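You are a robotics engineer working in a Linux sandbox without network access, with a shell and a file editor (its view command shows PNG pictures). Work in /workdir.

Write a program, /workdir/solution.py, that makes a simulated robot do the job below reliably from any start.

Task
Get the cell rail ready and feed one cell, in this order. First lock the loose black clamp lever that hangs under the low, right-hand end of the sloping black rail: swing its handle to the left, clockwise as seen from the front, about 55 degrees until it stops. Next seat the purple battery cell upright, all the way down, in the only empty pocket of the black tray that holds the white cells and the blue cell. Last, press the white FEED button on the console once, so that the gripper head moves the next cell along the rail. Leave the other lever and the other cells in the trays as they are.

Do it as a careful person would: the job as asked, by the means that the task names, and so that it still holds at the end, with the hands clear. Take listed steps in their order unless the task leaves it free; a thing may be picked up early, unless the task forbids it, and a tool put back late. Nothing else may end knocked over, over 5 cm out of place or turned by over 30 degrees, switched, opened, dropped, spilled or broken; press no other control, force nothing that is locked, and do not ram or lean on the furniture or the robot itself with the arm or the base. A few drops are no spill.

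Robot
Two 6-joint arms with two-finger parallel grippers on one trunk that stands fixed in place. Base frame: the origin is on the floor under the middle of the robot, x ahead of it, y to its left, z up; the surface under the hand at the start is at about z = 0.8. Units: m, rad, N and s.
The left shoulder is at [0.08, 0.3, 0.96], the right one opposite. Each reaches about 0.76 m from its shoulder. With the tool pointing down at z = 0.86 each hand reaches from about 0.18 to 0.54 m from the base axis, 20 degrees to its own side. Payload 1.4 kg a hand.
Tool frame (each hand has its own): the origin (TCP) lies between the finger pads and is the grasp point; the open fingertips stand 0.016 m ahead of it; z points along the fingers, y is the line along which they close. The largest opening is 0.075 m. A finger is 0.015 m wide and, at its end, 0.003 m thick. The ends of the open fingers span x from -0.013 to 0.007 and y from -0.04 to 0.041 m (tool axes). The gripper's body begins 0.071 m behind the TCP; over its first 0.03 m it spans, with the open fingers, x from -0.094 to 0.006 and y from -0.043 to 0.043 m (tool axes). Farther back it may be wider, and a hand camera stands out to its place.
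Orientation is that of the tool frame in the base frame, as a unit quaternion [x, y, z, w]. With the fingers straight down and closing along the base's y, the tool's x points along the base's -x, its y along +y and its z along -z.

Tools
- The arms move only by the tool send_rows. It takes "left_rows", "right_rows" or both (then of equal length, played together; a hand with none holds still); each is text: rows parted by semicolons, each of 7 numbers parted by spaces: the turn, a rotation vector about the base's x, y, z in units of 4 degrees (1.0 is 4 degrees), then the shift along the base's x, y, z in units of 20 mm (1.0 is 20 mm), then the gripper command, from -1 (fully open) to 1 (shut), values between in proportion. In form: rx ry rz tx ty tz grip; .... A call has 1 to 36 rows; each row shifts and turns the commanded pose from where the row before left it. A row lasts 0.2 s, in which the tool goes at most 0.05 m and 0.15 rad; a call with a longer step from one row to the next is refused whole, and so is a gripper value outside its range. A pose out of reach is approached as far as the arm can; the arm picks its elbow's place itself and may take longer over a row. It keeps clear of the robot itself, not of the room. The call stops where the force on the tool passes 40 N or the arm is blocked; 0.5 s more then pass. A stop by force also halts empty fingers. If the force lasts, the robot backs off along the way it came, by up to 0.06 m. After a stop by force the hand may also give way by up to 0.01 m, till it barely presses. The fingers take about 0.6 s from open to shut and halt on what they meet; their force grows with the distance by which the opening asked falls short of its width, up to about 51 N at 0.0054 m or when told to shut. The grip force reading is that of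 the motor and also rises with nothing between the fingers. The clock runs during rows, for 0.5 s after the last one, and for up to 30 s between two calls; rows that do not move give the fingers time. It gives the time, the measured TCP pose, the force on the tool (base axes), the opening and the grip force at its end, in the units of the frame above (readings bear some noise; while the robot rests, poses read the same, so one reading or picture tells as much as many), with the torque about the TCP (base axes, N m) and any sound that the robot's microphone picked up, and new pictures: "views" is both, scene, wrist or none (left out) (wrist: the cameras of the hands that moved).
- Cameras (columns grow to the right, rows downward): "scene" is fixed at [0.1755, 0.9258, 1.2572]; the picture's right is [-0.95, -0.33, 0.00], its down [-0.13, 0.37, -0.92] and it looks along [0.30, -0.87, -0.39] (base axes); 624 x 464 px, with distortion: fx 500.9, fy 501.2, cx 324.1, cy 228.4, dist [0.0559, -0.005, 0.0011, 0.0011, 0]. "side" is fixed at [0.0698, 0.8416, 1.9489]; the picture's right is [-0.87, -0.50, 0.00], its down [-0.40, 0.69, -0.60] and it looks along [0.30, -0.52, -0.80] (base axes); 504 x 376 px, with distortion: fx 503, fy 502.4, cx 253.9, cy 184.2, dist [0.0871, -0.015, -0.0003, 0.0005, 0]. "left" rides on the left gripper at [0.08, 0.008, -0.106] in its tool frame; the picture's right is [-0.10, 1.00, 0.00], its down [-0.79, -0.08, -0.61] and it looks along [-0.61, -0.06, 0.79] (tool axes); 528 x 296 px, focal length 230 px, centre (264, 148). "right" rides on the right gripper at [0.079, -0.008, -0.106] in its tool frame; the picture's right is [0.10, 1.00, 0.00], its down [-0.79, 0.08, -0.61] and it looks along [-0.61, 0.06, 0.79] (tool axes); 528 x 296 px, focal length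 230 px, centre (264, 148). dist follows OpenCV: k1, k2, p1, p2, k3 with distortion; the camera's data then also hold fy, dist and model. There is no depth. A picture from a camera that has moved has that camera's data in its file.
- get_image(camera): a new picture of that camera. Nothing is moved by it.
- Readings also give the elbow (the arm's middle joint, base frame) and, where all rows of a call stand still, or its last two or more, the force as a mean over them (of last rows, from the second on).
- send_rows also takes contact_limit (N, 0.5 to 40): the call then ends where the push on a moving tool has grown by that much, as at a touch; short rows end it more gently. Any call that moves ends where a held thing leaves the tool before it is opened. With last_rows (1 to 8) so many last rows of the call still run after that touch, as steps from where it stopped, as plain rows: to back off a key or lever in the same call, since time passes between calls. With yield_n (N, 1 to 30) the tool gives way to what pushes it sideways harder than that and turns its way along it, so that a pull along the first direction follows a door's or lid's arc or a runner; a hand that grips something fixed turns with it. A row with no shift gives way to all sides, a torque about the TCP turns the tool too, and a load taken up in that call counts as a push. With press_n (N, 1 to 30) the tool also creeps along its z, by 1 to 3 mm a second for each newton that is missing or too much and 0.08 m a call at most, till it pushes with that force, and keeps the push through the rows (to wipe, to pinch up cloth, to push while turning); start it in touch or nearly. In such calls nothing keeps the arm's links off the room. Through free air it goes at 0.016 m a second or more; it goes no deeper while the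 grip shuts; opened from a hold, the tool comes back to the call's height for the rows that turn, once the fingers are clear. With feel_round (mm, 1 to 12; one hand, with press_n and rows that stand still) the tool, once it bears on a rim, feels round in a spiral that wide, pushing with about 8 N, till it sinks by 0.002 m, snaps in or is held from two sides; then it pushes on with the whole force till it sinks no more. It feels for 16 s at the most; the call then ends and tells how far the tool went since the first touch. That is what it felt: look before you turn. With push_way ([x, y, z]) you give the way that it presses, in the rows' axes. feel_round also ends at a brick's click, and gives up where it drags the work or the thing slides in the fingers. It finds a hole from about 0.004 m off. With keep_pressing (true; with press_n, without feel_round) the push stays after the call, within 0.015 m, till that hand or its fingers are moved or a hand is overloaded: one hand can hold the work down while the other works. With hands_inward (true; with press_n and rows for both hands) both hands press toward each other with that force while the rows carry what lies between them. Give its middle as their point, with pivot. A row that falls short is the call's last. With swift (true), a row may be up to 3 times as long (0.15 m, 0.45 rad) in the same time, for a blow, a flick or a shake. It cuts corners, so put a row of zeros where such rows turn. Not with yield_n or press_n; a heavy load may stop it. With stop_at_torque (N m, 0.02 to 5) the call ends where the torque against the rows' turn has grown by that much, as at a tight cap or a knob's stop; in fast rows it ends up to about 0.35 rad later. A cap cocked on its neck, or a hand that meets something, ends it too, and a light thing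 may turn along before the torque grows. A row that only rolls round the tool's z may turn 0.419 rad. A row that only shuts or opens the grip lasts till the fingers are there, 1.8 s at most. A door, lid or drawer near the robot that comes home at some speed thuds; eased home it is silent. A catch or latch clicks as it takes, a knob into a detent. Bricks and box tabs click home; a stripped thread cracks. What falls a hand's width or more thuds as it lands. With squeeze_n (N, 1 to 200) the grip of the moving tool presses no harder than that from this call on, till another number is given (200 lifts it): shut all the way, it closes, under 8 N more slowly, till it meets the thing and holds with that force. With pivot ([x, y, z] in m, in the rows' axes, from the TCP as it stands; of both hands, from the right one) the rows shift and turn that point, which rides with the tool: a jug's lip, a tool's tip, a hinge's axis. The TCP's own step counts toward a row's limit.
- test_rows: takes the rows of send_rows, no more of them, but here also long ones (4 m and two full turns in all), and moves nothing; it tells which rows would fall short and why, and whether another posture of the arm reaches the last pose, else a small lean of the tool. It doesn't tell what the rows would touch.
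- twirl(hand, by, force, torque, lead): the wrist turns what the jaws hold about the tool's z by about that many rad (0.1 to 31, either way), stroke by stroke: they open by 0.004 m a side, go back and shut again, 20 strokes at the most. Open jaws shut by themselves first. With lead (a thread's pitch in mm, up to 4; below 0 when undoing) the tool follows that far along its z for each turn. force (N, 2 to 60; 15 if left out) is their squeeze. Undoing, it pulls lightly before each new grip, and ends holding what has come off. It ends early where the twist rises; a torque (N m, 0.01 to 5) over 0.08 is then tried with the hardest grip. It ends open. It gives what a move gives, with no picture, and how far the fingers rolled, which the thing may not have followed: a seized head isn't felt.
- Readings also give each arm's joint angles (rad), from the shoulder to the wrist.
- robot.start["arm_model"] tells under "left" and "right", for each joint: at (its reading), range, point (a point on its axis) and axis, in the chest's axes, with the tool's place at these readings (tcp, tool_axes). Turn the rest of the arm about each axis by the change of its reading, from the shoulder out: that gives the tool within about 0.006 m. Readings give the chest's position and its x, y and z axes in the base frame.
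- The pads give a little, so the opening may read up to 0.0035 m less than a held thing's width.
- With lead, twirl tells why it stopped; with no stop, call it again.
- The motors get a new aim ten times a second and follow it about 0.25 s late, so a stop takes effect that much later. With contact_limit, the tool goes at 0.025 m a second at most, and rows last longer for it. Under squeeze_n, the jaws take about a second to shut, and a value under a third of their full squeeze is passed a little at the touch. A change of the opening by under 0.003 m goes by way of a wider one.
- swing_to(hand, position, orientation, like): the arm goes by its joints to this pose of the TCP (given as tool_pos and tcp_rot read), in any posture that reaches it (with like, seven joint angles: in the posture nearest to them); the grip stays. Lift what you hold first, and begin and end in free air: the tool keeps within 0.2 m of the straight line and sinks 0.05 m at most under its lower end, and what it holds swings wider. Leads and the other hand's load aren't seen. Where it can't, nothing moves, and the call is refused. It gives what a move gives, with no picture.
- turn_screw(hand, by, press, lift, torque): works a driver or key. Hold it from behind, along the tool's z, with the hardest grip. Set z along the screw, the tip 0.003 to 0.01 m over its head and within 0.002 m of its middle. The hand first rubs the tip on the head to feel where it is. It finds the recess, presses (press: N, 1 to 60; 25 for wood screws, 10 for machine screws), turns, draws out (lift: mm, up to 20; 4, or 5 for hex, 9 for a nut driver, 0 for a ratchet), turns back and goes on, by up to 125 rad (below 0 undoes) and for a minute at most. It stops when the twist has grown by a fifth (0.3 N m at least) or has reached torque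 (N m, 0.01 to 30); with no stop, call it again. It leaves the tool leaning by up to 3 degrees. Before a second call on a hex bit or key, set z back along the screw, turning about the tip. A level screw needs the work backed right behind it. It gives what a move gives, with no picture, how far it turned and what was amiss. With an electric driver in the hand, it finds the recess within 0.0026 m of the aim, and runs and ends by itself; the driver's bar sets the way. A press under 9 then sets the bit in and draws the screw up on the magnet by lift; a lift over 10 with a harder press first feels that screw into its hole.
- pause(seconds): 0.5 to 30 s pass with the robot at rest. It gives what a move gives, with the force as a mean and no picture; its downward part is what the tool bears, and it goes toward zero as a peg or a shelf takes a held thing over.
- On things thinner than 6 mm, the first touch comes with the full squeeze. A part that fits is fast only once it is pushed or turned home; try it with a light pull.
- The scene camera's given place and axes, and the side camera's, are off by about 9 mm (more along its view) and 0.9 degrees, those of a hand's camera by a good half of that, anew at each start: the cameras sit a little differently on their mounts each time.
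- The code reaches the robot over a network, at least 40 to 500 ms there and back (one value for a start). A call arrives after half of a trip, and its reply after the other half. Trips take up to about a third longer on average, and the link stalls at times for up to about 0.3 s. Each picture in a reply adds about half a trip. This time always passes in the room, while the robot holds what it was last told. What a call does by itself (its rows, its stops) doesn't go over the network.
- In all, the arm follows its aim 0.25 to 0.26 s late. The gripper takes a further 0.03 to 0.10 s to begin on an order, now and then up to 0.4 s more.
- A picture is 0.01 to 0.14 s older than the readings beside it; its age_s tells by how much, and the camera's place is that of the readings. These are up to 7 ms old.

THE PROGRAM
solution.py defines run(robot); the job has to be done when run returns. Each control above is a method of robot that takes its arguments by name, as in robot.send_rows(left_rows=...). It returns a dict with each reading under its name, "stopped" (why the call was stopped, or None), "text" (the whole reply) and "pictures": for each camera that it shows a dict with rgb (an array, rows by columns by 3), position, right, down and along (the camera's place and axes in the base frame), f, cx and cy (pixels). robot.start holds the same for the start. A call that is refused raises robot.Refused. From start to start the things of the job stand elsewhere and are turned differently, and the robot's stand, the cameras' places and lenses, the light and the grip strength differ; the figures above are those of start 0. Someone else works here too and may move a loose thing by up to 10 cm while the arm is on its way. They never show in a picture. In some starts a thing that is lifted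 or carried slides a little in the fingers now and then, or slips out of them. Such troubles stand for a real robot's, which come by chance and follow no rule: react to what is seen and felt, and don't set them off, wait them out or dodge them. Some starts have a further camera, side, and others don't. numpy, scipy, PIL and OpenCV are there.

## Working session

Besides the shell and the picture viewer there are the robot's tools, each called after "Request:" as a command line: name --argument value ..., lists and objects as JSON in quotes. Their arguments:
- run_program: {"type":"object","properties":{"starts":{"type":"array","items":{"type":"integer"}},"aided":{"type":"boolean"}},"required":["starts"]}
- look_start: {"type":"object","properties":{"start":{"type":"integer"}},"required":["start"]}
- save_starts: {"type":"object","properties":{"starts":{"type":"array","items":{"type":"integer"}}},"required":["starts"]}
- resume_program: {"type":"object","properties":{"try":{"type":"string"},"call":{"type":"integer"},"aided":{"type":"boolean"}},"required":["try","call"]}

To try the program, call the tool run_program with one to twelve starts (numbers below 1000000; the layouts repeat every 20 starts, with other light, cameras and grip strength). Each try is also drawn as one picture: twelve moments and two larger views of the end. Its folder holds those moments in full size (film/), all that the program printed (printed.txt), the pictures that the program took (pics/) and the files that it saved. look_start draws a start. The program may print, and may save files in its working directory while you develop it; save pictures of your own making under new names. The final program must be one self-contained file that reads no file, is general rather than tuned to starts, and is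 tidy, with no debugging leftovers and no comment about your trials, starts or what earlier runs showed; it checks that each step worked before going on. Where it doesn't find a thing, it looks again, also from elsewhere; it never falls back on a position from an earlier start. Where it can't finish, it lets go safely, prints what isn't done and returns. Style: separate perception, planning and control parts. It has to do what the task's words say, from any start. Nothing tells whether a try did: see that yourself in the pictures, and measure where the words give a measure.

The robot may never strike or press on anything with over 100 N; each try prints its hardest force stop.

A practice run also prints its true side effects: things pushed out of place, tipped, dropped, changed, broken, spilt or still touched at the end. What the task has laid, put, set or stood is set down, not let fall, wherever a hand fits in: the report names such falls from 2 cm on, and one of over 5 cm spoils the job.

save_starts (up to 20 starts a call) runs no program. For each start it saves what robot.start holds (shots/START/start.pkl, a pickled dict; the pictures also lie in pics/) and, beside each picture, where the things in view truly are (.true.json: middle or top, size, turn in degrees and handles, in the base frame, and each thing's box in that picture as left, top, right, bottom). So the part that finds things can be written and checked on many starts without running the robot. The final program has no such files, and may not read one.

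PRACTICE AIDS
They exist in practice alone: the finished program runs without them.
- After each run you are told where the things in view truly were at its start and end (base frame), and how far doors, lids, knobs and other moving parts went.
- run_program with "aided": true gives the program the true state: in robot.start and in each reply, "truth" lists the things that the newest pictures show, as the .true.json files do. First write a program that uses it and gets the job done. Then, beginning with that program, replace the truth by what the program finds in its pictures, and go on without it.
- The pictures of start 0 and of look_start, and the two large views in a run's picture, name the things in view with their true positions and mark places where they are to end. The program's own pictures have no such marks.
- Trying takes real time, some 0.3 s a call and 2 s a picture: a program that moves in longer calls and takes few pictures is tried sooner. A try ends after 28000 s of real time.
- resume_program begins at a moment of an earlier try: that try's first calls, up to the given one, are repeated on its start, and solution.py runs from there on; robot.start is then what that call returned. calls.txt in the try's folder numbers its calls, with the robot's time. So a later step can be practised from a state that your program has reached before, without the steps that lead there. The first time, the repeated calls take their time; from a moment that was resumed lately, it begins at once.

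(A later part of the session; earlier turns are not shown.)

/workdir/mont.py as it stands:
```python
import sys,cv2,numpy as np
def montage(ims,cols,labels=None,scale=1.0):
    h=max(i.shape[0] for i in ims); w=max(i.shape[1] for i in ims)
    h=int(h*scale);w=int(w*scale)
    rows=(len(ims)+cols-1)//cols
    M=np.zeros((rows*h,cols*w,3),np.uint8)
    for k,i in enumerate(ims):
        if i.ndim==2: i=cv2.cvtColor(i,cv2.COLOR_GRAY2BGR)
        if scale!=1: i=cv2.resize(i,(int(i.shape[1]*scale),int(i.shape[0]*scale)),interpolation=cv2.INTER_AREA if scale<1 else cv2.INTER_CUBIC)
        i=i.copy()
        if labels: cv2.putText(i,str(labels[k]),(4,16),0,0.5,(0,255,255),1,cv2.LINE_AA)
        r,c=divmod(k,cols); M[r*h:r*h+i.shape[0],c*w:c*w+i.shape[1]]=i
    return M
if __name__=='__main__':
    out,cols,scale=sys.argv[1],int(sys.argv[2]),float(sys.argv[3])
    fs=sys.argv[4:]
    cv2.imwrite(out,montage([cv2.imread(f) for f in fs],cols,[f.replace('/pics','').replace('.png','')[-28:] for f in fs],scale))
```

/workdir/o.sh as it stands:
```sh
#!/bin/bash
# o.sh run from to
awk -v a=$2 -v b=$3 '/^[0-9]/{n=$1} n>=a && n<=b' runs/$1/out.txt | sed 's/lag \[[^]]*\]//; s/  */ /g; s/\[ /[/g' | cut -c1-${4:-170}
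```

```bash
cd /workdir; cat src/f_control.py src/g_job.py
```

```text
# ======================================================================================
# Control
# ======================================================================================

ROW_TIME, MOST_ROWS = 0.2, 36
BRISK, STEADY, SLOW = 0.13, 0.06, 0.025     # speeds
NO_PUSH = np.zeros(6)


class Hand:
    """Moves one soft arm to true poses: in the base frame until the bench is found, then in that.

    Each joint is sent beyond its goal by what friction, sag and a wanted push take away.
    """

    STIFFNESS = np.array([80, 80, 80, 10, 10, 10])
    FRICTION = np.array([0.0024, 0.004, 0.0074, 0.005, 0.004, 0.004])
    FRICTION_PER_REACH = np.array([0, 0.019, 0, 0.018, 0, 0])
    SAG = np.array([0, -0.0017, -0.002, 0, 0, 0])

    def __init__(self, robot, side):
        self.robot, self.side = robot, side
        self.linkage = Linkage(robot.start, side)
        self.tracker = Tracker(self.linkage, robot.start)
        self.drag, self.play, self.push = np.zeros((3, 6))
        self.sag = self.SAG
        self.opening, self.photo = WIDEST, None
        self._take(robot.start)
        self.aim = self.first_pose = self.pose

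    @property
    def holds_cell(self):
        return self.opening == 0 and abs(self.width - 2 * CELL_RADIUS) < 0.005

    def _take(self, reply):
        read, angles = self.linkage.read(reply)
        self.reply, self.width = reply, reply[self.side + "_width"]
        self.angles = self.linkage.inverse(read, angles)[0]
        meant = self.angles - self.play
        self.pose = self.tracker.true_pose(self.linkage.forward(meant)[0], meant)

    def _send(self, aims, look, **options):
        for first in range(0, len(aims), MOST_ROWS):
            rows, last = [], self.aim
            for aim in aims[first:first + MOST_ROWS]:
                step = gap(last, aim).round(4)      # as fine as the robot takes a row
                last = nudged(last, step)
                row = np.r_[np.degrees(step[3:]) / 4, step[:3] / 0.02, 1 - 2 * self.opening / WIDEST]
                rows.append(" ".join(f"{value:.5f}" for value in row))
            views = "wrist" if look and first + MOST_ROWS >= len(aims) else "none"
            self._take(self.robot.send_rows(**{self.side + "_rows": ";".join(rows)}, views=views,
                                            **options))
            self.aim, self.photo = last, None
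            stop = self.reply["stopped"] or next((k for k in self.reply if "out of reach" in k), None)
            if stop:
                self.aim, self.push = self.linkage.read(self.reply)[0], NO_PUSH
                raise Setback(f"a move ended early: {stop}")
        if look and self.tracker.found:
            self._develop()

    def _develop(self):
        self.photo = self.tracker.develop(self.reply)
        self.tracker.update(self.reply, self.photo)
        self.pose = self.photo.pose @ inv(self.tracker.mount)
        self.play = self.angles - self.tracker.angles_for(self.pose, self.angles)[0]

    def _lead(self, angles, drag, push):
        reach = self.linkage.forward(angles)[1][2]
        torques = self.tracker.torques(angles, push) + CELL_WEIGHT * self.holds_cell * reach
        friction = self.FRICTION + self.FRICTION_PER_REACH * abs(reach)
        return self.sag + drag * friction + torques / self.STIFFNESS

    def _aims(self, path, pushes):
        aims, angles, drag = [], self.angles, self.drag
        for pose, push in zip(path, pushes):
            goal, miss = self.tracker.angles_for(pose, angles)
            if miss > 0.008:
                raise Setback(f"the {self.side} arm cannot reach where it has to go")
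            drag = np.clip(drag + (goal + self.play - angles) / 0.0006, -1, 1)
            angles = goal + self.play
            aims.append(self.linkage.forward(angles + self._lead(angles, drag, push))[0])
        self.drag, self.push = drag, pushes[-1]
        return path_through([self.aim] + aims + aims[-1:], 0.045, 0.14)

    def move(self, *poses, speed=BRISK, opening=None, look=False, learning=0.2):
        """Go through poses in free air, and learn from the outcome how far the joints sag."""
        self.press(*poses, speed=speed, opening=opening, look=look)
        lag = self.linkage.inverse(self.aim, self.angles)[0] - self.angles
        surprise = (lag - self._lead(self.angles, self.drag, NO_PUSH)) * (abs(self.drag) > 0.7)
        self.sag = self.sag + learning * surprise / max(1, abs(surprise).max() / 0.02)

    def settle_on(self, pose):
        """Come down to a pose, always by the same way, so that each try corrects the last."""
        high = shifted(pose, 0.014 * Z + 0.003 * pose[:3, 1])
        self.move(raised(self.pose, pose[2, 3] + 0.004), high, shifted(pose, 0.008 * Z), pose,
                  speed=SLOW, look=True, learning=0.6)

    def press(self, *poses, push=NO_PUSH, speed=SLOW, opening=None, look=False):
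        """Go through poses in touch with something, building up a force and a torque."""
        self.opening = self.opening if opening is None else opening
        path = path_through([self.pose, *poses], speed * ROW_TIME, min(5 * speed * ROW_TIME, 0.11))
        last_step = gap(path[-1], ([self.pose] + path)[-2])
        path[-1:] = [nudged(path[-1], last_step * share) for share in (0.4, 0.12, 0)]
        self._send(self._aims(path, np.linspace(self.push, push, len(path) + 1)[1:]), look)

    def grip(self, opening, look=False):
        self.opening = opening
        self._send([self.aim] * 3, look)

    def look(self):
        """A photo from where the hand is."""
        if self.photo is None:
            self._send([self.aim], True)
        return self.photo

    def find_bench(self, table):
        """Look for the console in the last picture."""
        if self.tracker.search(self.reply, table):
            self._develop()
        return self.tracker.found
# ======================================================================================
# The job
# ======================================================================================

# Where the cell is aimed in turn, ahead and left of where the pocket seems to be.
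POCKET_TRIES = np.array([(0, 0), (1.4, 0), (-1.4, 0), (0, 1.4), (0, -1.4), (3, 0), (-3, 0),
                         (5, 0), (-5, 0)]) / 1000


def downward(force):
    return np.r_[-force * Z, 0, 0, 0]


def clockwise(torque):
    return np.r_[0, 0, 0, torque * X]


class Job:
    def __init__(self, robot):
        self.hands = [Hand(robot, side) for side in ("right", "left")]
        self.hand = self.hands[0]
        self.table = self.hand.pose[2, 3] - 0.085
        self.tray = None
        self.hold = None        # the cell in tool axes, while it is in the hand

    @property
    def planner(self):
        return Planner(self.hand.tracker, self.tray)

    # Getting about

    def sight_console(self, hand, yaw):
        """Raise a hand and look for the console along a yaw from its shoulder."""
        place = hand.linkage.points[0] * [1, 1, 0] + 0.3 * direction(yaw) + (self.table + 0.21) * Z
        hand.move(raised(hand.pose, self.table + 0.125), tool_pose(place, yaw, 25), look=True)
        return hand.find_bench(self.table)

    def find_bench(self, hands):
        for yaw, hand in product((0, 20, -20, 40, -40), hands):
            if self.sight_console(hand, yaw):
                self.hand = hand
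                return
        raise Trouble("the console was not found")

    def choose_hand(self, place):
        """Go on with the hand whose shoulder is clearly nearer to a place."""
        def distance(hand):
            shoulder = carry(self.hand.tracker.stand, hand.linkage.points[0])
            return norm(shoulder - place) + 0.08 * (hand is not self.hand)

        if not self.hand.tracker.found:
            self.find_bench(self.hands)
        hand = min(self.hands, key=distance)
        if hand is not self.hand:
            self.withdraw()
            self.hand = hand
            if not hand.tracker.found:
                self.find_bench([hand])

    def travel(self, pose, opening=None):
        route = self.planner.route(self.hand.pose, pose, self.hold)
        if route is None:
            raise Setback("there is no free way for the hand")
        if opening not in (None, self.hand.opening):
            self.hand.move(route.pop(0))
        self.hand.move(*route, opening=opening, look=True)

    def look_at(self, place, slant, distance, yaw=None, floor=OVER_CELL):
        """A photo of a place, or None if the camera cannot get there."""
        place, planner = np.array(place), self.planner
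        yaw = planner.outward(place) if yaw is None else yaw
        pose = planner.view(place, yaw, slant, distance, floor)
        if pose is None:
            return None
        try:
            self.travel(pose, GRASP_OPENING)
        except Setback:
            return None
        return self.hand.photo

    def withdraw(self):
        hand = self.hand
        if hand.tracker.found:
            place = carry(hand.tracker.stand, hand.first_pose[:3, 3] + [-0.07, 0, 0.1])
            self.travel(tool_pose(place, self.planner.outward(place), 15))

    # The lever

    def lock_lever(self):
        self.choose_hand(LEVER_WAY[0][:3, 3])
        self.travel(LEVER_WAY[0], LEVER_OPENING)
        self.hand.move(LEVER_WAY[1], look=True)
        try:
            angle = self.see_lever()
            for _ in range(3):
                stopped = self.swing_lever(angle)
                angle = self.see_lever()
                if stopped and angle > LEVER_LOCKED - 5:
                    return
            raise Trouble("the lever did not reach its stop")
        finally:
            self.hand.move(*LEVER_WAY[::-1])

    def see_lever(self):
        for view in LEVER_VIEWS:
            self.hand.move(view, look=True)
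            angle = lever_angle(self.hand.photo)
            if self.hand.photo.anchored and angle is not None:
                return angle
        raise Trouble("the lever was not found")

    def swing_lever(self, angle):
        """Grip the handle, turn it and let go; tells whether its stop was felt."""
        hand = self.hand
        hand.move(LEVER_GATE, lever_grip(angle, 0.035), look=True)
        try:
            hand.move(lever_grip(angle), speed=STEADY)
            hand.grip(0)
            return 0.008 < hand.width < 0.019 and self.turn_to_stop()
        finally:
            hand.press(hand.pose)
            hand.grip(LEVER_OPENING)
            hand.move(shifted(hand.pose, -0.035 * X), LEVER_GATE, speed=STEADY)

    def turn_to_stop(self):
        hand = self.hand
        sweep = np.linspace(grip_angle(hand.pose), LEVER_LOCKED, 10)[1:]
        hand.press(*map(lever_grip, sweep), push=clockwise(0.3), speed=STEADY)
        for torque in (0.45, 0.5, 0.55, 0.7, 0.85, 1.0):
            before = grip_angle(hand.pose)
            hand.press(lever_grip(before + 1), push=clockwise(torque))
            if grip_angle(hand.pose) < before + 0.4 and before > LEVER_LOCKED - 3:
                return True
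        return False

    # The cell

    def seat_cell(self):
        last_seen = IN_FRONT
        for _ in range(10):
            try:
                self.survey_tray()
                cell = self.locate_cell(last_seen)
                last_seen = cell.middle
                self.choose_hand((cell.middle + self.tray.seat) / 2)
                self.pick_up(cell)
                last_seen = self.deliver() if cell.axis[2] > 0.5 else self.set_down()
                if self.is_seated(last_seen):
                    return
            except Setback as setback:
                print(f"Starting again with the cell: {setback}.")
                if self.hold:
                    last_seen = self.set_down()
        raise Trouble("the purple cell could not be seated")

    def survey_tray(self):
        for (slant, aside), place in product(((35, 15), (45, -10)), TRAY_PLACES):
            yaw = self.planner.outward(np.array(place)) + aside
            photo = self.look_at(place, slant, 0.3, yaw)
            tray = photo and find_tray(photo)
            if tray:
                self.tray = tray
                return
        raise Trouble("the black tray with one empty pocket was not found")

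    def locate_cell(self, last_seen):
        places = [last_seen, *sorted(CELL_PLACES, key=lambda place: norm(place - last_seen))]
        for slant, place in product((20, 42), places):
            photo = self.look_at(place, slant, 0.32)
            cell = photo and find_cell(photo, self.planner.solids)
            if cell:
                photo = self.look_at(cell.middle, 28, 0.22) or photo
                cell = find_cell(photo, self.planner.solids)
            if cell:
                return self.find_cap(cell, photo)
        raise Trouble("the purple cell was not found")

    def find_cap(self, cell, photo):
        """The cell with its axis toward the end that shows the cap."""
        if cell.stands:
            return cell.flipped() if cap_marks(photo, [cell])[0] < CAP_MARK else cell
        marks = []
        for end in (cell, cell.flipped()):
            photo = self.look_at(end.at(CELL_LENGTH), 35, 0.22, bearing(-end.axis), floor=0.03)
            seen = photo and follow_cell(photo, end, self.planner.solids)
            marks.append(cap_marks(photo, [seen])[0] if seen else np.nan)
        first, second = np.nan_to_num(marks, nan=CAP_MARK)
        return cell if first > second else cell.flipped()

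    def pick_up(self, cell):
        hand = self.hand
        plan = plan_grasp(hand.tracker, self.tray, cell)
        if plan is None:
            raise Setback("the hand cannot get at it")
        hold, yaw = plan
        self.travel(shifted(holding_pose(hold, cell, yaw), LIFT), GRASP_OPENING)
        for tolerance in (0.002, 0.002, 0.002, 0.003, 0.003, 0.004):
            seen = follow_cell(hand.photo, cell, self.planner.solids)
            if seen is None:
                raise Setback("it is not where it was")
            grasp = holding_pose(hold, seen, yaw)
            if norm(gap(hand.pose, grasp)[:3]) < tolerance:
                break
            hand.move(raised(grasp, hand.pose[2, 3] - 0.005), grasp, speed=STEADY, look=True)
        else:
            raise Setback("the fingers do not get round it")
        hand.grip(0, look=True)
        hold = seen.carried(inv(hand.pose))
        self.hold = Cell(hold.foot * [1, 0, 1], unit(hold.axis * [1, 0, 1]))
        hand.move(shifted(hand.pose, 0.02 * Z), speed=STEADY, look=True)
        self.held_cell()

    def held_cell(self):
        """Where the held cell is now, by the fingers' opening and a photo."""
        hand = self.hand
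        photo = hand.look()
        if not hand.holds_cell:
            self.hold = None
            raise Setback("it is not in the fingers")
        slide = foot_slide(photo, self.hold.carried(hand.pose), self.planner.solids)
        if slide > 0.0025:
            self.hold = self.hold.slid(slide)
        return self.hold.carried(hand.pose)

    def deliver(self):
        """Put the held cell into its pocket, or stand it on the table for a better grip."""
        yaw = self.planner.put_yaw(self.hold, self.tray.seat)
        if yaw is None:
            return self.set_down()
        self.travel(holding_pose(self.hold, Cell(self.tray.seat + LIFT, Z), yaw))
        for ahead, left in POCKET_TRIES:
            offset = ahead * direction(yaw) + left * direction(yaw + 90)
            if self.hover(yaw, offset) and self.enter_pocket():
                self.lower(TRAY_FLOOR)
                self.release(RELEASE_OPENING)
                return self.tray.seat
        raise Setback("it does not go into the pocket")

    def hover(self, yaw, offset):
        """Bring the held cell upright just over the pocket, watching both; tells if it is there."""
        hand = self.hand
        for tolerance in (0, 0.0006, 0.0007, 0.0009, 0.0012, 0.0016):
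            cell = self.held_cell()
            hand.photo.cover(carry(inv(hand.photo.pose), cell.outline(hand.photo.eye)[:, 0]))
            tray = follow_tray(hand.photo, self.tray)
            if tray is None:
                raise Setback("the tray is not where it was")
            self.tray = tray
            goal = Cell(tray.seat * [1, 1, 0] + offset + (TRAY_TOP + 0.005) * Z, Z)
            miss = goal.foot - cell.foot
            if norm(miss[:2]) < tolerance and abs(miss[2]) < 0.004 and cell.axis[2] > 0.999:
                return True
            hand.settle_on(holding_pose(self.hold, goal, yaw))
        return False

    def enter_pocket(self):
        """Lower the cell into the pocket's mouth; tells whether it went in or met the rim."""
        hand = self.hand
        height = self.hold.carried(hand.pose).lowest - TRAY_TOP
        hand.press(shifted(hand.pose, -(height + 0.012) * Z), look=True)
        return self.hold.carried(hand.pose).lowest < TRAY_TOP - 0.006

    def lower(self, level):
        """Lower the held cell to a level, and on until it is felt to rest."""
        hand = self.hand
        height = self.hold.carried(hand.pose).lowest - level
        hand.press(shifted(hand.pose, -height * Z), look=True)
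        for _ in range(10):
            before = hand.pose[2, 3]
            hand.press(shifted(hand.pose, -0.005 * Z), push=downward(1.2), look=True)
            if hand.pose[2, 3] > before - 0.001:
                return

    def release(self, opening):
        hand = self.hand
        hand.press(hand.pose)
        hand.grip(opening)
        self.hold = None
        hand.move(shifted(hand.pose, LIFT), speed=STEADY)

    def set_down(self):
        """Stand the held cell on a free part of the table, or else lay it there."""
        planner = self.planner
        places = planner.spare_places(self.hand.pose[:3, 3])
        plan = planner.standing_rest(self.hold, places) or planner.lying_rest(self.hold, places)
        if plan is None:
            raise Trouble("there is no place to put the cell down")
        goal, yaw = plan
        self.travel(shifted(holding_pose(self.hold, goal, yaw), 0.025 * Z))
        self.held_cell()
        self.hand.move(shifted(holding_pose(self.hold, goal, yaw), 0.008 * Z), speed=STEADY)
        self.lower(0)
        self.release(GRASP_OPENING)
        return goal.middle

    def is_seated(self, last_seen):
        if norm(last_seen - self.tray.seat) > 0.01:
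            return False
        for slant, aside in ((45, 25), (40, 45), (45, 0)):
            photo = self.look_at(self.tray.seat + 0.04 * Z, slant, 0.22,
                                 self.planner.outward(self.tray.seat) + aside)
            self.tray = photo and follow_tray(photo, self.tray) or self.tray
            cell = photo and seated_cell(photo, self.tray)
            if cell and cell.foot[2] < TRAY_FLOOR + 0.004:
                return True
        return False

    # The button

    def press_feed(self):
        self.choose_hand(np.zeros(3))
        hand, touch = self.hand, self.planner.button_pose()
        self.travel(shifted(touch, LIFT), opening=0)
        for force in (3, 6, 10):
            for _ in range(4):
                hand.move(shifted(touch, 0.009 * Z), speed=STEADY, look=True)
                if norm(gap(hand.pose, touch)[:2]) < 0.002:
                    break
            before = display_text(hand.photo)
            hand.press(shifted(touch, -0.002 * Z), push=downward(force), look=True)
            clicked = "click" in hand.reply.get("heard", "")
            feeding = text_changed(before, display_text(hand.photo))
            hand.move(shifted(touch, LIFT), speed=STEADY)
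            if clicked or feeding:
                return
        raise Trouble("the FEED button did not respond")

    def finish(self):
        """Put down what is still held, and take the hand out of the way."""
        if self.hold:
            self.set_down()
        self.withdraw()


def run(robot):
    job = Job(robot)
    steps = [("lock the clamp lever", job.lock_lever), ("seat the purple cell", job.seat_cell),
             ("press FEED", job.press_feed)]
    try:
        while steps:
            steps[0][1]()
            print(f"Done: {steps.pop(0)[0]}.")
    except (Trouble, robot.Refused) as trouble:
        print(f"Not done: {', '.join(name for name, _ in steps)} ({trouble}).")
    try:
        job.finish()
    except (Trouble, robot.Refused) as trouble:
        print(f"The hand could not be cleared away ({trouble}).")
```

```bash
cd /workdir; cat exp/log.py; cat exp/lib.py; cat exp/e6.py; cat exp/show.py; ls runs | tail -12
```

```text
import pickle,sys,traceback
np.set_printoptions(precision=1,suppress=True,linewidth=200)
LOG=[];OUT=[];TRUTH={}
def say(*a): OUT.append(' '.join(str(x) for x in a))
def _truth(r):
    t=r.get('truth',[]);TRUTH.update({x['name']:x for x in (t if isinstance(t,list) else t['things'])})
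_send0=Hand._send
def _send(s,aims,look,**o):
    try: _send0(s,aims,look,**o)
    finally:
        r=s.reply;_truth(r);f=sys._getframe(1);names=[]
        while f and f.f_code.co_name!='run': names.append(f.f_code.co_name);f=f.f_back
        g=getattr(s,'goal',s.pose);e=gap(g,s.pose)
        lag=s.linkage.inverse(s.aim,s.angles)[0]-s.angles-s.drag*s.FRICTION-s.sag
        say(len(LOG),'<'.join(n for n in names[:4] if n not in('press',)),r['time_s'],'at',s.pose[:3,3]*1e3,'err',e[:3]*1e3,np.degrees(e[3:]),'lag',(lag*1e3).round().astype(int),'w',round(s.width*1e3,1),r['stopped'] or '',r.get('heard') or '','' if s.photo is None or s.photo.anchored else 'UNANCHORED')
        LOG.append(dict(r,hand=s.side,pose=s.pose,cam=None if s.photo is None else s.photo.pose,mount=s.tracker.mount,goal=g,covered=None if s.photo is None else np.packbits(s.photo.covered),who=names,lag=lag+s.drag*s.FRICTION+s.sag,drag=s.drag,q=s.angles))
Hand._send=_send
_aims0=Hand._aims
def _aims(s,path,pushes): s.goal=path[-1];return _aims0(s,path,pushes)
Hand._aims=_aims
_run0=run
def run(robot):
    LOG[:]=[dict(robot.start)];OUT[:]=[];_truth(robot.start)
    try: _run0(robot)
    except Exception: print(traceback.format_exc()[-900:])
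    finally: open('out.txt','w').write('\n'.join(OUT)+'\n');pickle.dump(LOG,open('log.pkl','wb'))
def check(c):
    if 'purple returned cell' not in TRUTH: return ''
    t=TRUTH['purple returned cell'];O=np.r_[TRUTH['white feed button']['centre'][:2],.8]
    return f"true-err {(c.middle+O-t['centre'])*1e3} tilt {t.get('tilt')} vs {np.degrees(np.arccos(min(1,c.axis[2]))):.1f}"
def _wrap(name,fmt):
    f=globals()[name]
    def g(*a,**k):
        FITS.clear();r=f(*a,**k);say('  ',name,None if r is None else fmt(r,*a),' '.join(FITS[-6:]));return r
    globals()[name]=g
FITS=[];_fit0=fit_outline
def fit_outline(*a,**k):
    f=_fit0(*a,**k);FITS.append(f'{f.hits}/{f.shown}');return f
_lean=lambda h:round(float(np.degrees(np.arctan2(-h.axis[0],-h.axis[2]))),1)
_c=lambda c,*a:f'{c.middle*1e3} ax {c.axis*57} {check(c)}'
for _n in('find_cell','follow_cell','seated_cell'): _wrap(_n,_c)
for _n in('find_tray','follow_tray'): _wrap(_n,lambda t,*a:f'{t.seat*1e3} {np.degrees(t.place[2]):.1f}')
_wrap('foot_slide',lambda s,p,c,*a:f'{s*1e3:.1f} foot {c.foot*1e3} {check(c)}')
_wrap('lever_angle',lambda r,*a:r);_wrap('text_changed',lambda r,*a:r)
_cm0=cap_marks
def cap_marks(*a): r=_cm0(*a);say('   marks',(r*100).round());return r
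_wrap('plan_grasp',lambda r,*a:(_lean(r[0]),(r[0].foot*1e3).round(),round(float(r[1]))))
_print0=print
def print(*a): say('PRINT',*a);_print0(*a)
from sol import *
import pickle,time,sys,glob
sys.path.insert(0,'/workdir')
from mont import montage
np.set_printoptions(precision=1,suppress=True,linewidth=200)
def things(r):
    t=r.get('truth',[]);return {x['name']:x for x in (t if isinstance(t,list) else t['things'])}
def load(run,only=None):
    L=pickle.load(open(f'/workdir/runs/{run}/log.pkl','rb'));P={};T={}
    for i,r in enumerate(L):
        T={**T,**things(r)}
        if r.get('cam') is None or (i>110 if only is None else i not in only): continue
        h=r['hand'];p=Photo(r['pictures'][h]);p.pose=r['cam'];p.covered=np.unpackbits(r['covered']).reshape(296,528).copy();p.rgb=r['pictures'][h]['rgb'];p.T=T;p.now=things(r);p.r=r;p.tool=r['pose'];p.who=r['who']
        if T: p.O=np.r_[T['white feed button']['centre'][:2],.8]
        if "black infeed tray pocket eight" in T: p.tray=Tray(np.r_[(T["black infeed tray pocket eight"]["top"]-p.O-POCKETS[4])[:2],0],4)
        P[i]=p
    return P
def draw(p,outs,s=4,box=None,img=None,pad=15):
    rgb=p.rgb if img is None else np.repeat(np.clip(img,0,255)[...,None],3,2)
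    im=cv2.resize((255*(rgb[...,::-1]/255.)**.8).astype(np.uint8),None,fx=s,fy=s,interpolation=cv2.INTER_CUBIC);A=[]
    for o,col in zip(outs,((0,0,255),(0,255,0),(255,255,0))):
        px,n=p.trace(carry(inv(p.pose),o));A.append(px)
        for a,b in zip(px,n):
            f=lambda q:tuple(int(round(16*((v+.5)*s-.5))) for v in np.clip(q,-999,999))
            cv2.circle(im,f(a),18,col,-1,cv2.LINE_AA,4)
    if box is None: A=np.vstack(A);box=np.r_[A.min(0)-pad,A.max(0)+pad].clip(0,[527,295,528,296]).astype(int)
    return im[box[1]*s:box[3]*s,box[0]*s:box[2]*s]
def save(ims,cols,lab=None): cv2.imwrite('/workdir/v/a.png',montage(ims,cols,lab))
Job.lock_lever=lambda s:s.choose_hand(LEVER_WAY[0][:3,3])
_dl=Job.deliver
def _deliver(s):
    yaw=s.planner.put_yaw(s.hold,s.tray.seat)
    if yaw is not None:
        s.travel(holding_pose(s.hold,Cell(s.tray.seat+LIFT,Z),yaw));res=[]
        for a,l in ((0,0),(1,0),(-1,0),(0,1),(0,-1),(2,0),(-2,0),(0,2),(0,-2)):
            n=len(LOG);h=s.hover(yaw,(a*direction(yaw)+l*direction(yaw+90))/1000);n=len(LOG)-n
            m=lambda:rotation(-Z*np.radians(yaw))[:2]@(s.hold.carried(s.hand.pose).foot-s.tray.seat)*1e3
            m0=m();ok=h and s.enter_pocket();res.append(f'{n}c {m0}>{m()}{"IN" if ok else "x" if h else "nohover"}')
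        s.hand.move(shifted(s.hand.pose,.025*Z),speed=SLOW,look=True)
        print(' | '.join(res).replace('  ',' '))
    return _dl(s)
Job.deliver=_deliver
Job.press_feed=lambda s:None
import sys,pickle,cv2,numpy as np
sys.path.insert(0,'/workdir')
from mont import montage
run=sys.argv[1]; cols=int(sys.argv[2]); sc=float(sys.argv[3]); idx=[int(a) for a in sys.argv[4:]]
L=pickle.load(open(f'/workdir/runs/{run}/log.pkl','rb'))
ims=[];lab=[]
for i in (idx or range(len(L))):
    for k,p in L[i].get('pictures',{}).items():
        if k in('left','right'):
            ims.append((255*(p['rgb'][...,::-1]/255.)**.75).astype(np.uint8));lab.append(f'{i} {k}')
cv2.imwrite('/workdir/v/a.png',montage(ims,cols,lab,sc))
015_start26
015_start27
015_start33
016_start27
017_start43
017_start44
017_start51
017_start53
017_start54
017_start56
017_start58
017_start59
```

```bash
cd /workdir; for s in 43 44 51 53 54 56 58 59; do echo "== $s"; grep foot_slide runs/017_start$s/out.txt | awk '{printf "%s ", $2}'; echo; grep -c enter_pocket runs/017_start$s/out.txt; grep -c UNANCH runs/017_start$s/out.txt; done; ./o.sh 017_start44 17 62 150
```

```text
== 43
-0.5 0.5 0.5 
1
1
== 44
-0.5 0.5 0.0 0.0 0.5 0.5 0.5 0.5 0.5 0.0 0.5 0.5 0.5 -0.5 0.5 0.5 0.5 0.5 0.0 0.5 0.5 0.5 0.5 
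5
0
== 51
-0.5 0.0 0.0 0.0 
1
0
== 53
-0.5 0.0 0.0 0.0 0.0 0.0 0.0 
1
6
== 54
-1.0 -1.0 -0.5 -1.0 -0.5 -0.5 
1
1
== 56
-0.5 -0.5 0.0 -0.5 
1
2
== 58
-0.5 0.0 0.0 0.0 0.0 0.0 0.0 0.0 0.0 0.0 0.0 0.0 
1
0
== 59
-1.0 0.0 0.5 0.0 0.0 0.0 
1
0
17 move<travel<look_at 41.8 at [-79.4 -151. 231.3] err [-0.3 -0.2 0.4] [0. -0.1 0. ] w 35.9 
18 move<travel<look_at 44.8 at [-105.3 18.4 227.2] err [-1.3 -1.3 0.3] [0.1 -0.3 -0.2] w 60.0 
 marks [33. 28. 25. 23. -1. 13. 16. 14.]
 find_tray [-33.5 83. 3. ] 0.2 74/127 80/131 49/122 46/123 36/123 100/142
19 move<travel<look_at 49.5 at [-209.1 -59.1 209. ] err [-0.6 1.9 -1.3] [0.2 -0.1 0.4] w 60.0 
 find_cell [-247.8 23.3 35. ] ax [0. 0. 57.] 41/48 26/48
20 move<travel<look_at 52.5 at [-264.9 23.1 136. ] err [0.2 -1. -0.6] [-0.2 0.1 -0.3] w 60.0 
 find_cell [-247.4 22.9 35. ] ax [0. 0. 57.] 46/48 18/48
 marks [38.]
 plan_grasp (20.0, array([16., -0., 50.]), 51) 
21 move<travel<pick_up 55.1 at [-249.3 21.9 91.4] err [-0.7 0.4 -0.9] [-0.2 0. 0.4] w 60.0 
 follow_cell [-247.4 22.9 35. ] ax [0. 0. 57.] 47/48
22 move<pick_up<seat_cell 57.5 at [-249.1 21.7 52.8] err [-0.5 0.2 0.5] [0. 0.2 0.2] w 60.0 
 follow_cell [-247.5 22.5 35.8] ax [0. 0. 57.] 47/48
23 grip<pick_up<seat_cell 59.5 at [-249.8 20.8 50.8] err [-1.1 -0.7 -1.5] [0.1 0.2 0.2] w 20.2 
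24 move<pick_up<seat_cell 61.4 at [-249.5 21.2 70.4] err [0.2 0.4 -0.4] [-0.1 0.2 0. ] w 20.2 
 foot_slide -0.5 foot [-248.1 23.3 20.4] 
25 move<travel<deliver 66.0 at [-36.7 80.3 91.7] err [-1.1 -1.1 -1.3] [-0.1 0.1 0.1] w 20.2 
 foot_slide 0.5 foot [-34.7 81.7 41.7] 
 follow_tray [-33.2 82.5 3. ] 0.0 75/112
26 move<settle_on<hover 68.8 at [-35. 80.9 81.7] err [0.4 0. 0.6] [-0.1 0.1 -0. ] w 20.2 
 foot_slide 0.0 foot [-32.9 82.4 31.6] 
 follow_tray [-33.3 82.5 3. ] -0.0 74/111
27 enter_pocket<deliver<seat_cell 71.2 at [-35.7 80.2 75. ] err [-0.7 -0.7 10.9] [0.1 -0.1 0. ] w 20.2 
 foot_slide 0.0 foot [-33.5 81.8 25. ] 
 follow_tray [-33.1 82.5 3. ] 0.1 65/102
28 move<settle_on<hover 74.8 at [-35.1 80.7 76.1] err [-1. -1. -4.9] [-0.4 0.6 0.1] w 20.2 
 foot_slide 0.5 foot [-33.4 82. 26.1] 
 follow_tray [-33.2 82.5 3. ] 0.1 63/102
29 move<settle_on<hover 78.2 at [-33. 81.6 82. ] err [1.3 -0.1 1. ] [0.2 -0.3 0.1] w 20.2 
 foot_slide 0.5 foot [-30.6 83.4 32. ] 
 follow_tray [-32.6 82.6 3. ] 0.3 68/113
30 move<settle_on<hover 81.4 at [-34.7 80.8 77.4] err [-1. -1. -3.7] [-0.2 0.4 -0. ] w 20.2 
 foot_slide 0.5 foot [-32.9 82.2 27.3] 
 follow_tray [-33.2 82.6 3. ] 0.1 69/109
31 move<settle_on<hover 84.9 at [-33.2 83. 86.4] err [1. 1.2 5.4] [0.3 -0.5 -0. ] w 20.2 
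 foot_slide 0.5 foot [-30.6 84.9 36.4] 
 follow_tray [-33.1 82.4 3. ] 0.1 69/111
32 move<settle_on<hover 88.1 at [-34.1 82.3 82. ] err [0.1 0.6 1. ] [0. -0. -0.3] w 20.2 
 foot_slide 0.5 foot [-31.9 83.9 32. ] 
 follow_tray [-33.2 82.5 3. ] 0.1 68/111
33 enter_pocket<deliver<seat_cell 90.5 at [-33.5 82.6 74.8] err [0.6 0.3 10.8] [0.4 -0.5 0. ] w 20.2 
 foot_slide 0.0 foot [-30.8 84.5 24.9] 
 follow_tray [-33. 82.5 3. ] 0.1 71/110
34 move<settle_on<hover 94.1 at [-35.6 80.7 82. ] err [0.7 0.7 1. ] [0.1 -0.3 0.2] w 20.2 
 foot_slide 0.5 foot [-33.2 82.4 32. ] 
 follow_tray [-33.1 82.6 3. ] 0.1 65/112
35 move<settle_on<hover 97.3 at [-37. 80.4 79.3] err [-0.6 0.2 -1.7] [0.1 0.1 -0.1] w 20.2 
 foot_slide 0.5 foot [-34.9 82. 29.3] 
 follow_tray [-33. 82.6 3. ] 0.1 69/109
36 move<settle_on<hover 100.7 at [-35.9 80.2 81.1] err [0.3 0.1 0.1] [-0.2 0. -0. ] w 20.2 
 foot_slide 0.5 foot [-33.8 81.6 31.1] 
 follow_tray [-33. 82.5 3. ] 0.1 73/112
37 enter_pocket<deliver<seat_cell 103.1 at [-35.6 80.4 74.9] err [0.4 0.1 10.8] [0.4 -0.5 0. ] w 20.2 
 foot_slide -0.5 foot [-33. 82.1 24.9] 
 follow_tray [-32.7 82.6 3. ] 0.1 62/101
38 move<settle_on<hover 106.8 at [-35. 80.8 81.3] err [0.7 -1.3 0.3] [-0.1 0.1 0. ] w 20.2 
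 foot_slide 0.5 foot [-32.9 82.3 31.2] 
 follow_tray [-33. 82.6 3. ] 0.1 71/112
39 move<settle_on<hover 110.0 at [-35.7 80.2 78.7] err [0.3 -1.8 -2.3] [0. -0.3 -0.2] w 20.2 
 foot_slide 0.5 foot [-33.3 81.9 28.7] 
 follow_tray [-32.9 82.6 3. ] 0.1 72/110
40 move<settle_on<hover 113.4 at [-36.5 81.1 80.8] err [-0.7 -1. -0.3] [-0.1 0.1 -0. ] w 20.2 
 foot_slide 0.5 foot [-34.4 82.6 30.7] 
 follow_tray [-32.9 82.5 3. ] 0.2 71/111
41 move<settle_on<hover 116.7 at [-36.3 83.2 82.3] err [-0.3 1.2 1.3] [0. -0.3 -0.1] w 20.2 
 foot_slide 0.5 foot [-33.8 84.8 32.3] 
 follow_tray [-33. 82.5 3. ] 0.1 68/110
42 enter_pocket<deliver<seat_cell 119.1 at [-35.5 83.5 75. ] err [0.7 0.3 10.9] [0.3 -0.4 -0. ] w 20.2 
 foot_slide 0.0 foot [-32.8 85.4 25. ] 
 follow_tray [-32.7 82.5 3. ] 0.2 64/106
43 move<settle_on<hover 122.7 at [-35. 80.3 79.2] err [-0.9 0.5 -1.9] [0. 0.4 -0. ] w 20.2 
 foot_slide 0.5 foot [-33.2 81.9 29.1] 
 follow_tray [-32.9 82.7 3. ] 0.1 70/110
44 move<settle_on<hover 126.1 at [-34.7 79.1 78.9] err [-0.5 -0.8 -2.1] [-0. 0.2 0.1] w 20.2 
 foot_slide 0.5 foot [-32.7 80.7 28.8] 
 follow_tray [-32.9 82.6 3. ] 0.0 71/109
45 move<settle_on<hover 129.5 at [-33.6 79.2 82.2] err [0.6 -0.7 1.1] [-0.2 -0. -0.1] w 20.2 
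 foot_slide 0.5 foot [-31.5 80.7 32.1] 
 follow_tray [-33. 82.6 3. ] 0.1 72/112
46 move<settle_on<hover 132.7 at [-33.9 79.7 81.5] err [0.4 -0.1 0.5] [0.1 0. 0. ] w 20.2 
 foot_slide 0.5 foot [-31.7 81.4 31.5] 
 follow_tray [-32.8 82.5 3. ] 0.1 76/111
47 enter_pocket<deliver<seat_cell 135.1 at [-33. 80.3 64.5] err [1. 0.6 0.5] [0.1 -0.1 -0. ] w 20.2 
48 lower<deliver<seat_cell 137.2 at [-33.4 80.2 53.8] err [-0.5 -0.2 0.8] [0.1 -0.1 0.1] w 20.2 
49 lower<deliver<seat_cell 138.9 at [-32.9 80.4 51.9] err [0.5 0.3 3.1] [0.1 -0.1 -0. ] w 20.2 
50 lower<deliver<seat_cell 140.7 at [-32.9 80.4 51.8] err [-0. -0. 4.9] [0. -0.1 -0. ] w 20.2 
51 release<deliver<seat_cell 142.4 at [-32.8 80.2 52.3] err [0.1 -0.2 0.5] [0. 0. -0.] w 20.2 
52 grip<release<deliver<seat_cell 144.2 at [-32.4 80.5 52.5] err [0.5 0.1 0.7] [0. 0. -0.] w 30.2 
53 move<release<deliver 146.3 at [-31.9 80.4 94.9] err [0.5 -0.2 2.4] [0.5 -0.5 -0.1] w 30.2 
54 move<travel<look_at 148.0 at [-31.4 79.9 98. ] err [0.5 -0.5 3.1] [0. -0.1 -0. ] w 30.2 
55 move<travel<look_at 150.2 at [-25.4 26.8 131.6] err [-1.5 2.1 -1.5] [-0.2 0.1 -0.1] w 60.2 
 follow_tray [-33. 82.8 3. ] -0.7 75/139
 seated_cell [-32.5 81.9 36.7] ax [-0.1 -0. 57. ] 28/30
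PRINT Done: seat the purple cell.
56 move<travel<press_feed 152.0 at [-24.6 26.9 132.8] err [0.8 0.1 1.2] [0.2 -0.2 0. ] w 60.2 
57 move<travel<press_feed 154.0 at [-2.1 2. 118.3] err [-1. 2.6 1. ] [-0.2 -0. 0.3] w 0.0 
58 move<press_feed 156.1 at [-1.4 0.6 87. ] err [-0.3 1.2 0.7] [-0. -0.3 0.1] w 0.0 
59 press_feed 158.3 at [-3.3 -0.4 75.2] err [-2.2 0.2 -0.1] [-0.1 0.5 0.1] w 0.0 click 
 text_changed True 
60 move<press_feed 160.7 at [-1.1 -0.7 119.5] err [0. -0.2 2.2] [-0.1 -0.3 -0. ] w 0.0 thud 
PRINT Done: press FEED.
61 move<travel<withdraw 164.9 at [-180.1 -223.4 186.8] err [-1.9 1.3 -0.8] [-0. -0.1 0.1] w 0.0 
```

Request:
run_program --starts '[60,61,62,65,66,67,68,69,70,72,75,77]'

```text
start 60: the program ran to its end; ended at 120 s after 45 calls; force stops 0; side effects: none; picture: runs/018_start60/film.png
truly, at the start (base frame, m): right black clamp lever middle [0.801, 0.217, 0.982], turned to 55.0 degrees (shut 0.0, open 55.0); purple returned cell middle [0.336, 0.317, 0.835], turned -24.0 degrees; black infeed tray pocket eight top [0.432, 0.503, 0.803], turned -90.0 degrees; white feed button middle [0.517, 0.421, 0.857], slid to -0.0 (shut 0.0, open 0.003); green cycle button middle [0.517, 0.301, 0.857], slid to -0.0 (shut 0.0, open 0.003); black reset button middle [0.517, 0.261, 0.857], slid to -0.0 (shut 0.0, open 0.003); yellow label button middle [0.517, 0.341, 0.857], slid to -0.0 (shut 0.0, open 0.003); blue push button middle [0.517, 0.381, 0.857], slid to -0.0 (shut 0.0, open 0.003); red emergency stop middle [0.517, 0.208, 0.877], slid to 0.0 (shut 0.0, open 0.006); red air valve middle [0.544, -0.312, 0.935], turned to 90.0 degrees (shut 0.0, open 90.0); black pressure knob middle [0.544, -0.357, 0.942], turned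 to 250.0 degrees (shut 0.0, open 300.0); red main switch middle [0.571, 0.208, 0.862], turned to 90.0 degrees (shut 0.0, open 90.0); sponge middle [0.525, -0.15, 0.816]; new cell middle [0.394, 0.503, 0.838], turned -61.0 degrees; new cell middle [0.394, 0.541, 0.838], turned -99.0 degrees; blue returned cell middle [0.432, 0.541, 0.838], turned -70.0 degrees
truly, at the end (base frame, m): right black clamp lever middle [0.801, 0.234, 0.979], turned to -0.0 degrees (shut 0.0, open 55.0); purple returned cell middle [0.432, 0.502, 0.838], turned 6.0 degrees; black infeed tray pocket eight top [0.432, 0.503, 0.803], turned -90.0 degrees; white feed button middle [0.517, 0.421, 0.857], slid to -0.0 (shut 0.0, open 0.003); red air valve middle [0.544, -0.312, 0.935], turned to 90.0 degrees (shut 0.0, open 90.0); black pressure knob middle [0.544, -0.357, 0.942], turned to 250.0 degrees (shut 0.0, open 300.0); green cycle button middle [0.517, 0.301, 0.857], slid to -0.0 (shut 0.0, open 0.003); yellow label button middle [0.517, 0.341, 0.857], slid to -0.0 (shut 0.0, open 0.003); black reset button middle [0.517, 0.261, 0.857], slid to -0.0 (shut 0.0, open 0.003); red emergency stop middle [0.517, 0.208, 0.877], slid to 0.0 (shut 0.0, open 0.006); blue push button middle [0.517, 0.381, 0.857], slid to -0.0 (shut 0.0, open 0.003); new cell middle [0.394, 0.503, 0.838], turned -61.0 degrees; new cell middle [0.394, 0.541, 0.838], turned -98.0 degrees; red main switch middle [0.571, 0.208, 0.862], turned to 90.0 degrees (shut 0.0, open 90.0); sponge middle [0.525, -0.15, 0.816]; blue returned cell middle [0.432, 0.541, 0.838], turned -71.0 degrees
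truly, parts that move: right black clamp lever turns from 0 (shut) to 55 (open) degrees: 55 at the start, -0 to 55 on the way, -0 at the end; white feed button slides from 0 (shut) to 3 (open) mm: -0 at the start, -0 to 3 on the way, -0 at the end; green cycle button slides from 0 (shut) to 3 (open) mm: -0 at the start, -0 to -0 on the way, -0 at the end; black reset button slides from 0 (shut) to 3 (open) mm: -0 at the start, -0 to -0 on the way, -0 at the end; yellow label button slides from 0 (shut) to 3 (open) mm: -0 at the start, -0 to -0 on the way, -0 at the end; blue push button slides from 0 (shut) to 3 (open) mm: -0 at the start, -0 to -0 on the way, -0 at the end; red emergency stop slides from 0 (shut) to 6 (open) mm: 0 at the start, 0 to 0 on the way, 0 at the end; red air valve turns from 0 (shut) to 90 (open) degrees: 90 at the start, 90 to 90 on the way, 90 at the end
Done: lock the clamp lever.
Done: seat the purple cell.
Done: press FEED.

start 61: the program ran to its end; ended at 119 s after 45 calls; force stops 0; side effects: none; picture: runs/018_start61/film.png
truly, at the start (base frame, m): right black clamp lever middle [0.801, -0.283, 0.982], turned to 55.0 degrees (shut 0.0, open 55.0); purple returned cell middle [0.287, -0.221, 0.835], turned 16.0 degrees; black infeed tray pocket eight top [0.473, 0.003, 0.803], turned -90.0 degrees; white feed button middle [0.517, -0.079, 0.857], slid to -0.0 (shut 0.0, open 0.003); red emergency stop middle [0.517, -0.292, 0.877], slid to 0.0 (shut 0.0, open 0.006); red tester probe middle [0.522, 0.33, 0.856], slid to 0.0 (shut 0.0, open 0.013); black reset button middle [0.517, -0.239, 0.857], slid to -0.0 (shut 0.0, open 0.003); green finished tray middle [0.471, 0.21, 0.813], turned -90.0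 degrees; labelled cell middle [0.49, 0.191, 0.838], turned -161.0 degrees; green cycle button middle [0.517, -0.199, 0.857], slid to -0.0 (shut 0.0, open 0.003); labelled cell middle [0.528, 0.229, 0.838], turned -27.0 degrees; red main switch middle [0.571, -0.292, 0.862], turned to 90.0 degrees (shut 0.0, open 90.0); yellow label button middle [0.517, -0.159, 0.857], slid to -0.0 (shut 0.0, open 0.003); new cell middle [0.435, 0.117, 0.838], turned -110.0 degrees; new cell middle [0.473, 0.117, 0.838], turned 129.0 degrees; green test button middle [0.603, 0.322, 0.845], slid to -0.0 (shut 0.0, open 0.003)
truly, at the end (base frame, m): right black clamp lever middle [0.801, -0.266, 0.979], turned to -0.0 degrees (shut 0.0, open 55.0); purple returned cell middle [0.473, 0.002, 0.838], turned 34.0 degrees; black infeed tray pocket eight top [0.473, 0.003, 0.803], turned -90.0 degrees; white feed button middle [0.517, -0.079, 0.857], slid to -0.0 (shut 0.0, open 0.003); red tester probe middle [0.522, 0.33, 0.856], slid to 0.0 (shut 0.0, open 0.013); green finished tray middle [0.471, 0.21, 0.813], turned -90.0 degrees; labelled cell middle [0.49, 0.191, 0.838], turned -161.0 degrees; labelled cell middle [0.528, 0.229, 0.838], turned -27.0 degrees; labelled cell middle [0.528, 0.191, 0.838], turned -136.0 degrees; new cell middle [0.435, 0.117, 0.838], turned -110.0 degrees; new cell middle [0.473, 0.117, 0.838], turned 129.0 degrees; green test button middle [0.603, 0.322, 0.845], slid to -0.0 (shut 0.0, open 0.003); red emergency stop middle [0.517, -0.292, 0.877], slid to 0.0 (shut 0.0, open 0.006); new cell middle [0.435, 0.079, 0.838], turned 94.0 degrees; new cell middle [0.473, 0.079, 0.838], turned 46.0 degrees; black reset button middle [0.517, -0.239, 0.857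], slid to -0.0 (shut 0.0, open 0.003)
truly, parts that move: right black clamp lever turns from 0 (shut) to 55 (open) degrees: 55 at the start, -0 to 55 on the way, -0 at the end; white feed button slides from 0 (shut) to 3 (open) mm: -0 at the start, -0 to 3 on the way, -0 at the end; red emergency stop slides from 0 (shut) to 6 (open) mm: 0 at the start, 0 to 0 on the way, 0 at the end; red tester probe slides from 0 (shut) to 13 (open) mm: 0 at the start, 0 to 0 on the way, 0 at the end; black reset button slides from 0 (shut) to 3 (open) mm: -0 at the start, -0 to -0 on the way, -0 at the end; green cycle button slides from 0 (shut) to 3 (open) mm: -0 at the start, -0 to -0 on the way, -0 at the end; red main switch turns from 0 (shut) to 90 (open) degrees: 90 at the start, 90 to 90 on the way, 90 at the end; yellow label button slides from 0 (shut) to 3 (open) mm: -0 at the start, -0 to -0 on the way, -0 at the end
Done: lock the clamp lever.
Done: seat the purple cell.
Done: press FEED.

start 62: the program ran to its end; ended at 129 s after 45 calls; force stops 0; side effects: none; picture: runs/018_start62/film.png
truly, at the start (base frame, m): right black clamp lever middle [0.801, -0.283, 0.982], turned to 55.0 degrees (shut 0.0, open 55.0); purple returned cell middle [0.427, -0.203, 0.835], turned -129.0 degrees; white feed button middle [0.517, -0.079, 0.857], slid to -0.0 (shut 0.0, open 0.003); red emergency stop middle [0.517, -0.292, 0.877], slid to 0.0 (shut 0.0, open 0.006); red tester probe middle [0.522, 0.33, 0.856], slid to 0.0 (shut 0.0, open 0.013); black reset button middle [0.517, -0.239, 0.857], slid to -0.0 (shut 0.0, open 0.003); green cycle button middle [0.517, -0.199, 0.857], slid to -0.0 (shut 0.0, open 0.003); red main switch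 middle [0.571, -0.292, 0.862], turned to 90.0 degrees (shut 0.0, open 90.0); yellow label button middle [0.517, -0.159, 0.857], slid to -0.0 (shut 0.0, open 0.003); green test button middle [0.603, 0.322, 0.845], slid to -0.0 (shut 0.0, open 0.003); blue push button middle [0.517, -0.119, 0.857], slid to -0.0 (shut 0.0, open 0.003); green finished tray middle [0.59, 0.21, 0.813], turned -90.0 degrees; labelled cell middle [0.609, 0.191, 0.838], turned -161.0 degrees; new cell middle [0.554, 0.117, 0.838], turned -110.0 degrees; cleaning brush middle [0.52, -0.52, 0.817], turned -96.0 degrees; labelled cell middle [0.647, 0.229, 0.838], turned -27.0 degrees
truly, at the end (base frame, m): right black clamp lever middle [0.801, -0.266, 0.979], turned to 0.0 degrees (shut 0.0, open 55.0); purple returned cell middle [0.593, 0.004, 0.838], turned -114.0 degrees; black infeed tray pocket eight top [0.592, 0.003, 0.803], turned -90.0 degrees; white feed button middle [0.517, -0.079, 0.857], slid to -0.0 (shut 0.0, open 0.003); red tester probe middle [0.522, 0.33, 0.856], slid to 0.0 (shut 0.0, open 0.013); green test button middle [0.603, 0.322, 0.845], slid to -0.0 (shut 0.0, open 0.003); red emergency stop middle [0.517, -0.292, 0.877], slid to 0.0 (shut 0.0, open 0.006); green finished tray middle [0.59, 0.21, 0.813], turned -90.0 degrees; black reset button middle [0.517, -0.239, 0.857], slid to -0.0 (shut 0.0, open 0.003); labelled cell middle [0.609, 0.191, 0.838], turned -161.0 degrees; new cell middle [0.554, 0.117, 0.838], turned -110.0 degrees; green cycle button middle [0.517, -0.199, 0.857], slid to -0.0 (shut 0.0, open 0.003); labelled cell middle [0.647, 0.229, 0.838], turned -27.0 degrees; new cell middle [0.592, 0.117, 0.838], turned 129.0 degrees; yellow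 label button middle [0.517, -0.159, 0.857], slid to -0.0 (shut 0.0, open 0.003); new cell middle [0.554, 0.079, 0.838], turned 94.0 degrees
truly, parts that move: right black clamp lever turns from 0 (shut) to 55 (open) degrees: 55 at the start, -0 to 55 on the way, 0 at the end; white feed button slides from 0 (shut) to 3 (open) mm: -0 at the start, -0 to 3 on the way, -0 at the end; red emergency stop slides from 0 (shut) to 6 (open) mm: 0 at the start, 0 to 0 on the way, 0 at the end; red tester probe slides from 0 (shut) to 13 (open) mm: 0 at the start, 0 to 0 on the way, 0 at the end; black reset button slides from 0 (shut) to 3 (open) mm: -0 at the start, -0 to -0 on the way, -0 at the end; green cycle button slides from 0 (shut) to 3 (open) mm: -0 at the start, -0 to -0 on the way, -0 at the end; red main switch turns from 0 (shut) to 90 (open) degrees: 90 at the start, 90 to 90 on the way, 90 at the end; yellow label button slides from 0 (shut) to 3 (open) mm: -0 at the start, -0 to -0 on the way, -0 at the end
Done: lock the clamp lever.
Done: seat the purple cell.
Done: press FEED.

start 65: the program ran to its end; ended at 112 s after 42 calls; force stops 0; side effects: none; picture: runs/018_start65/film.png
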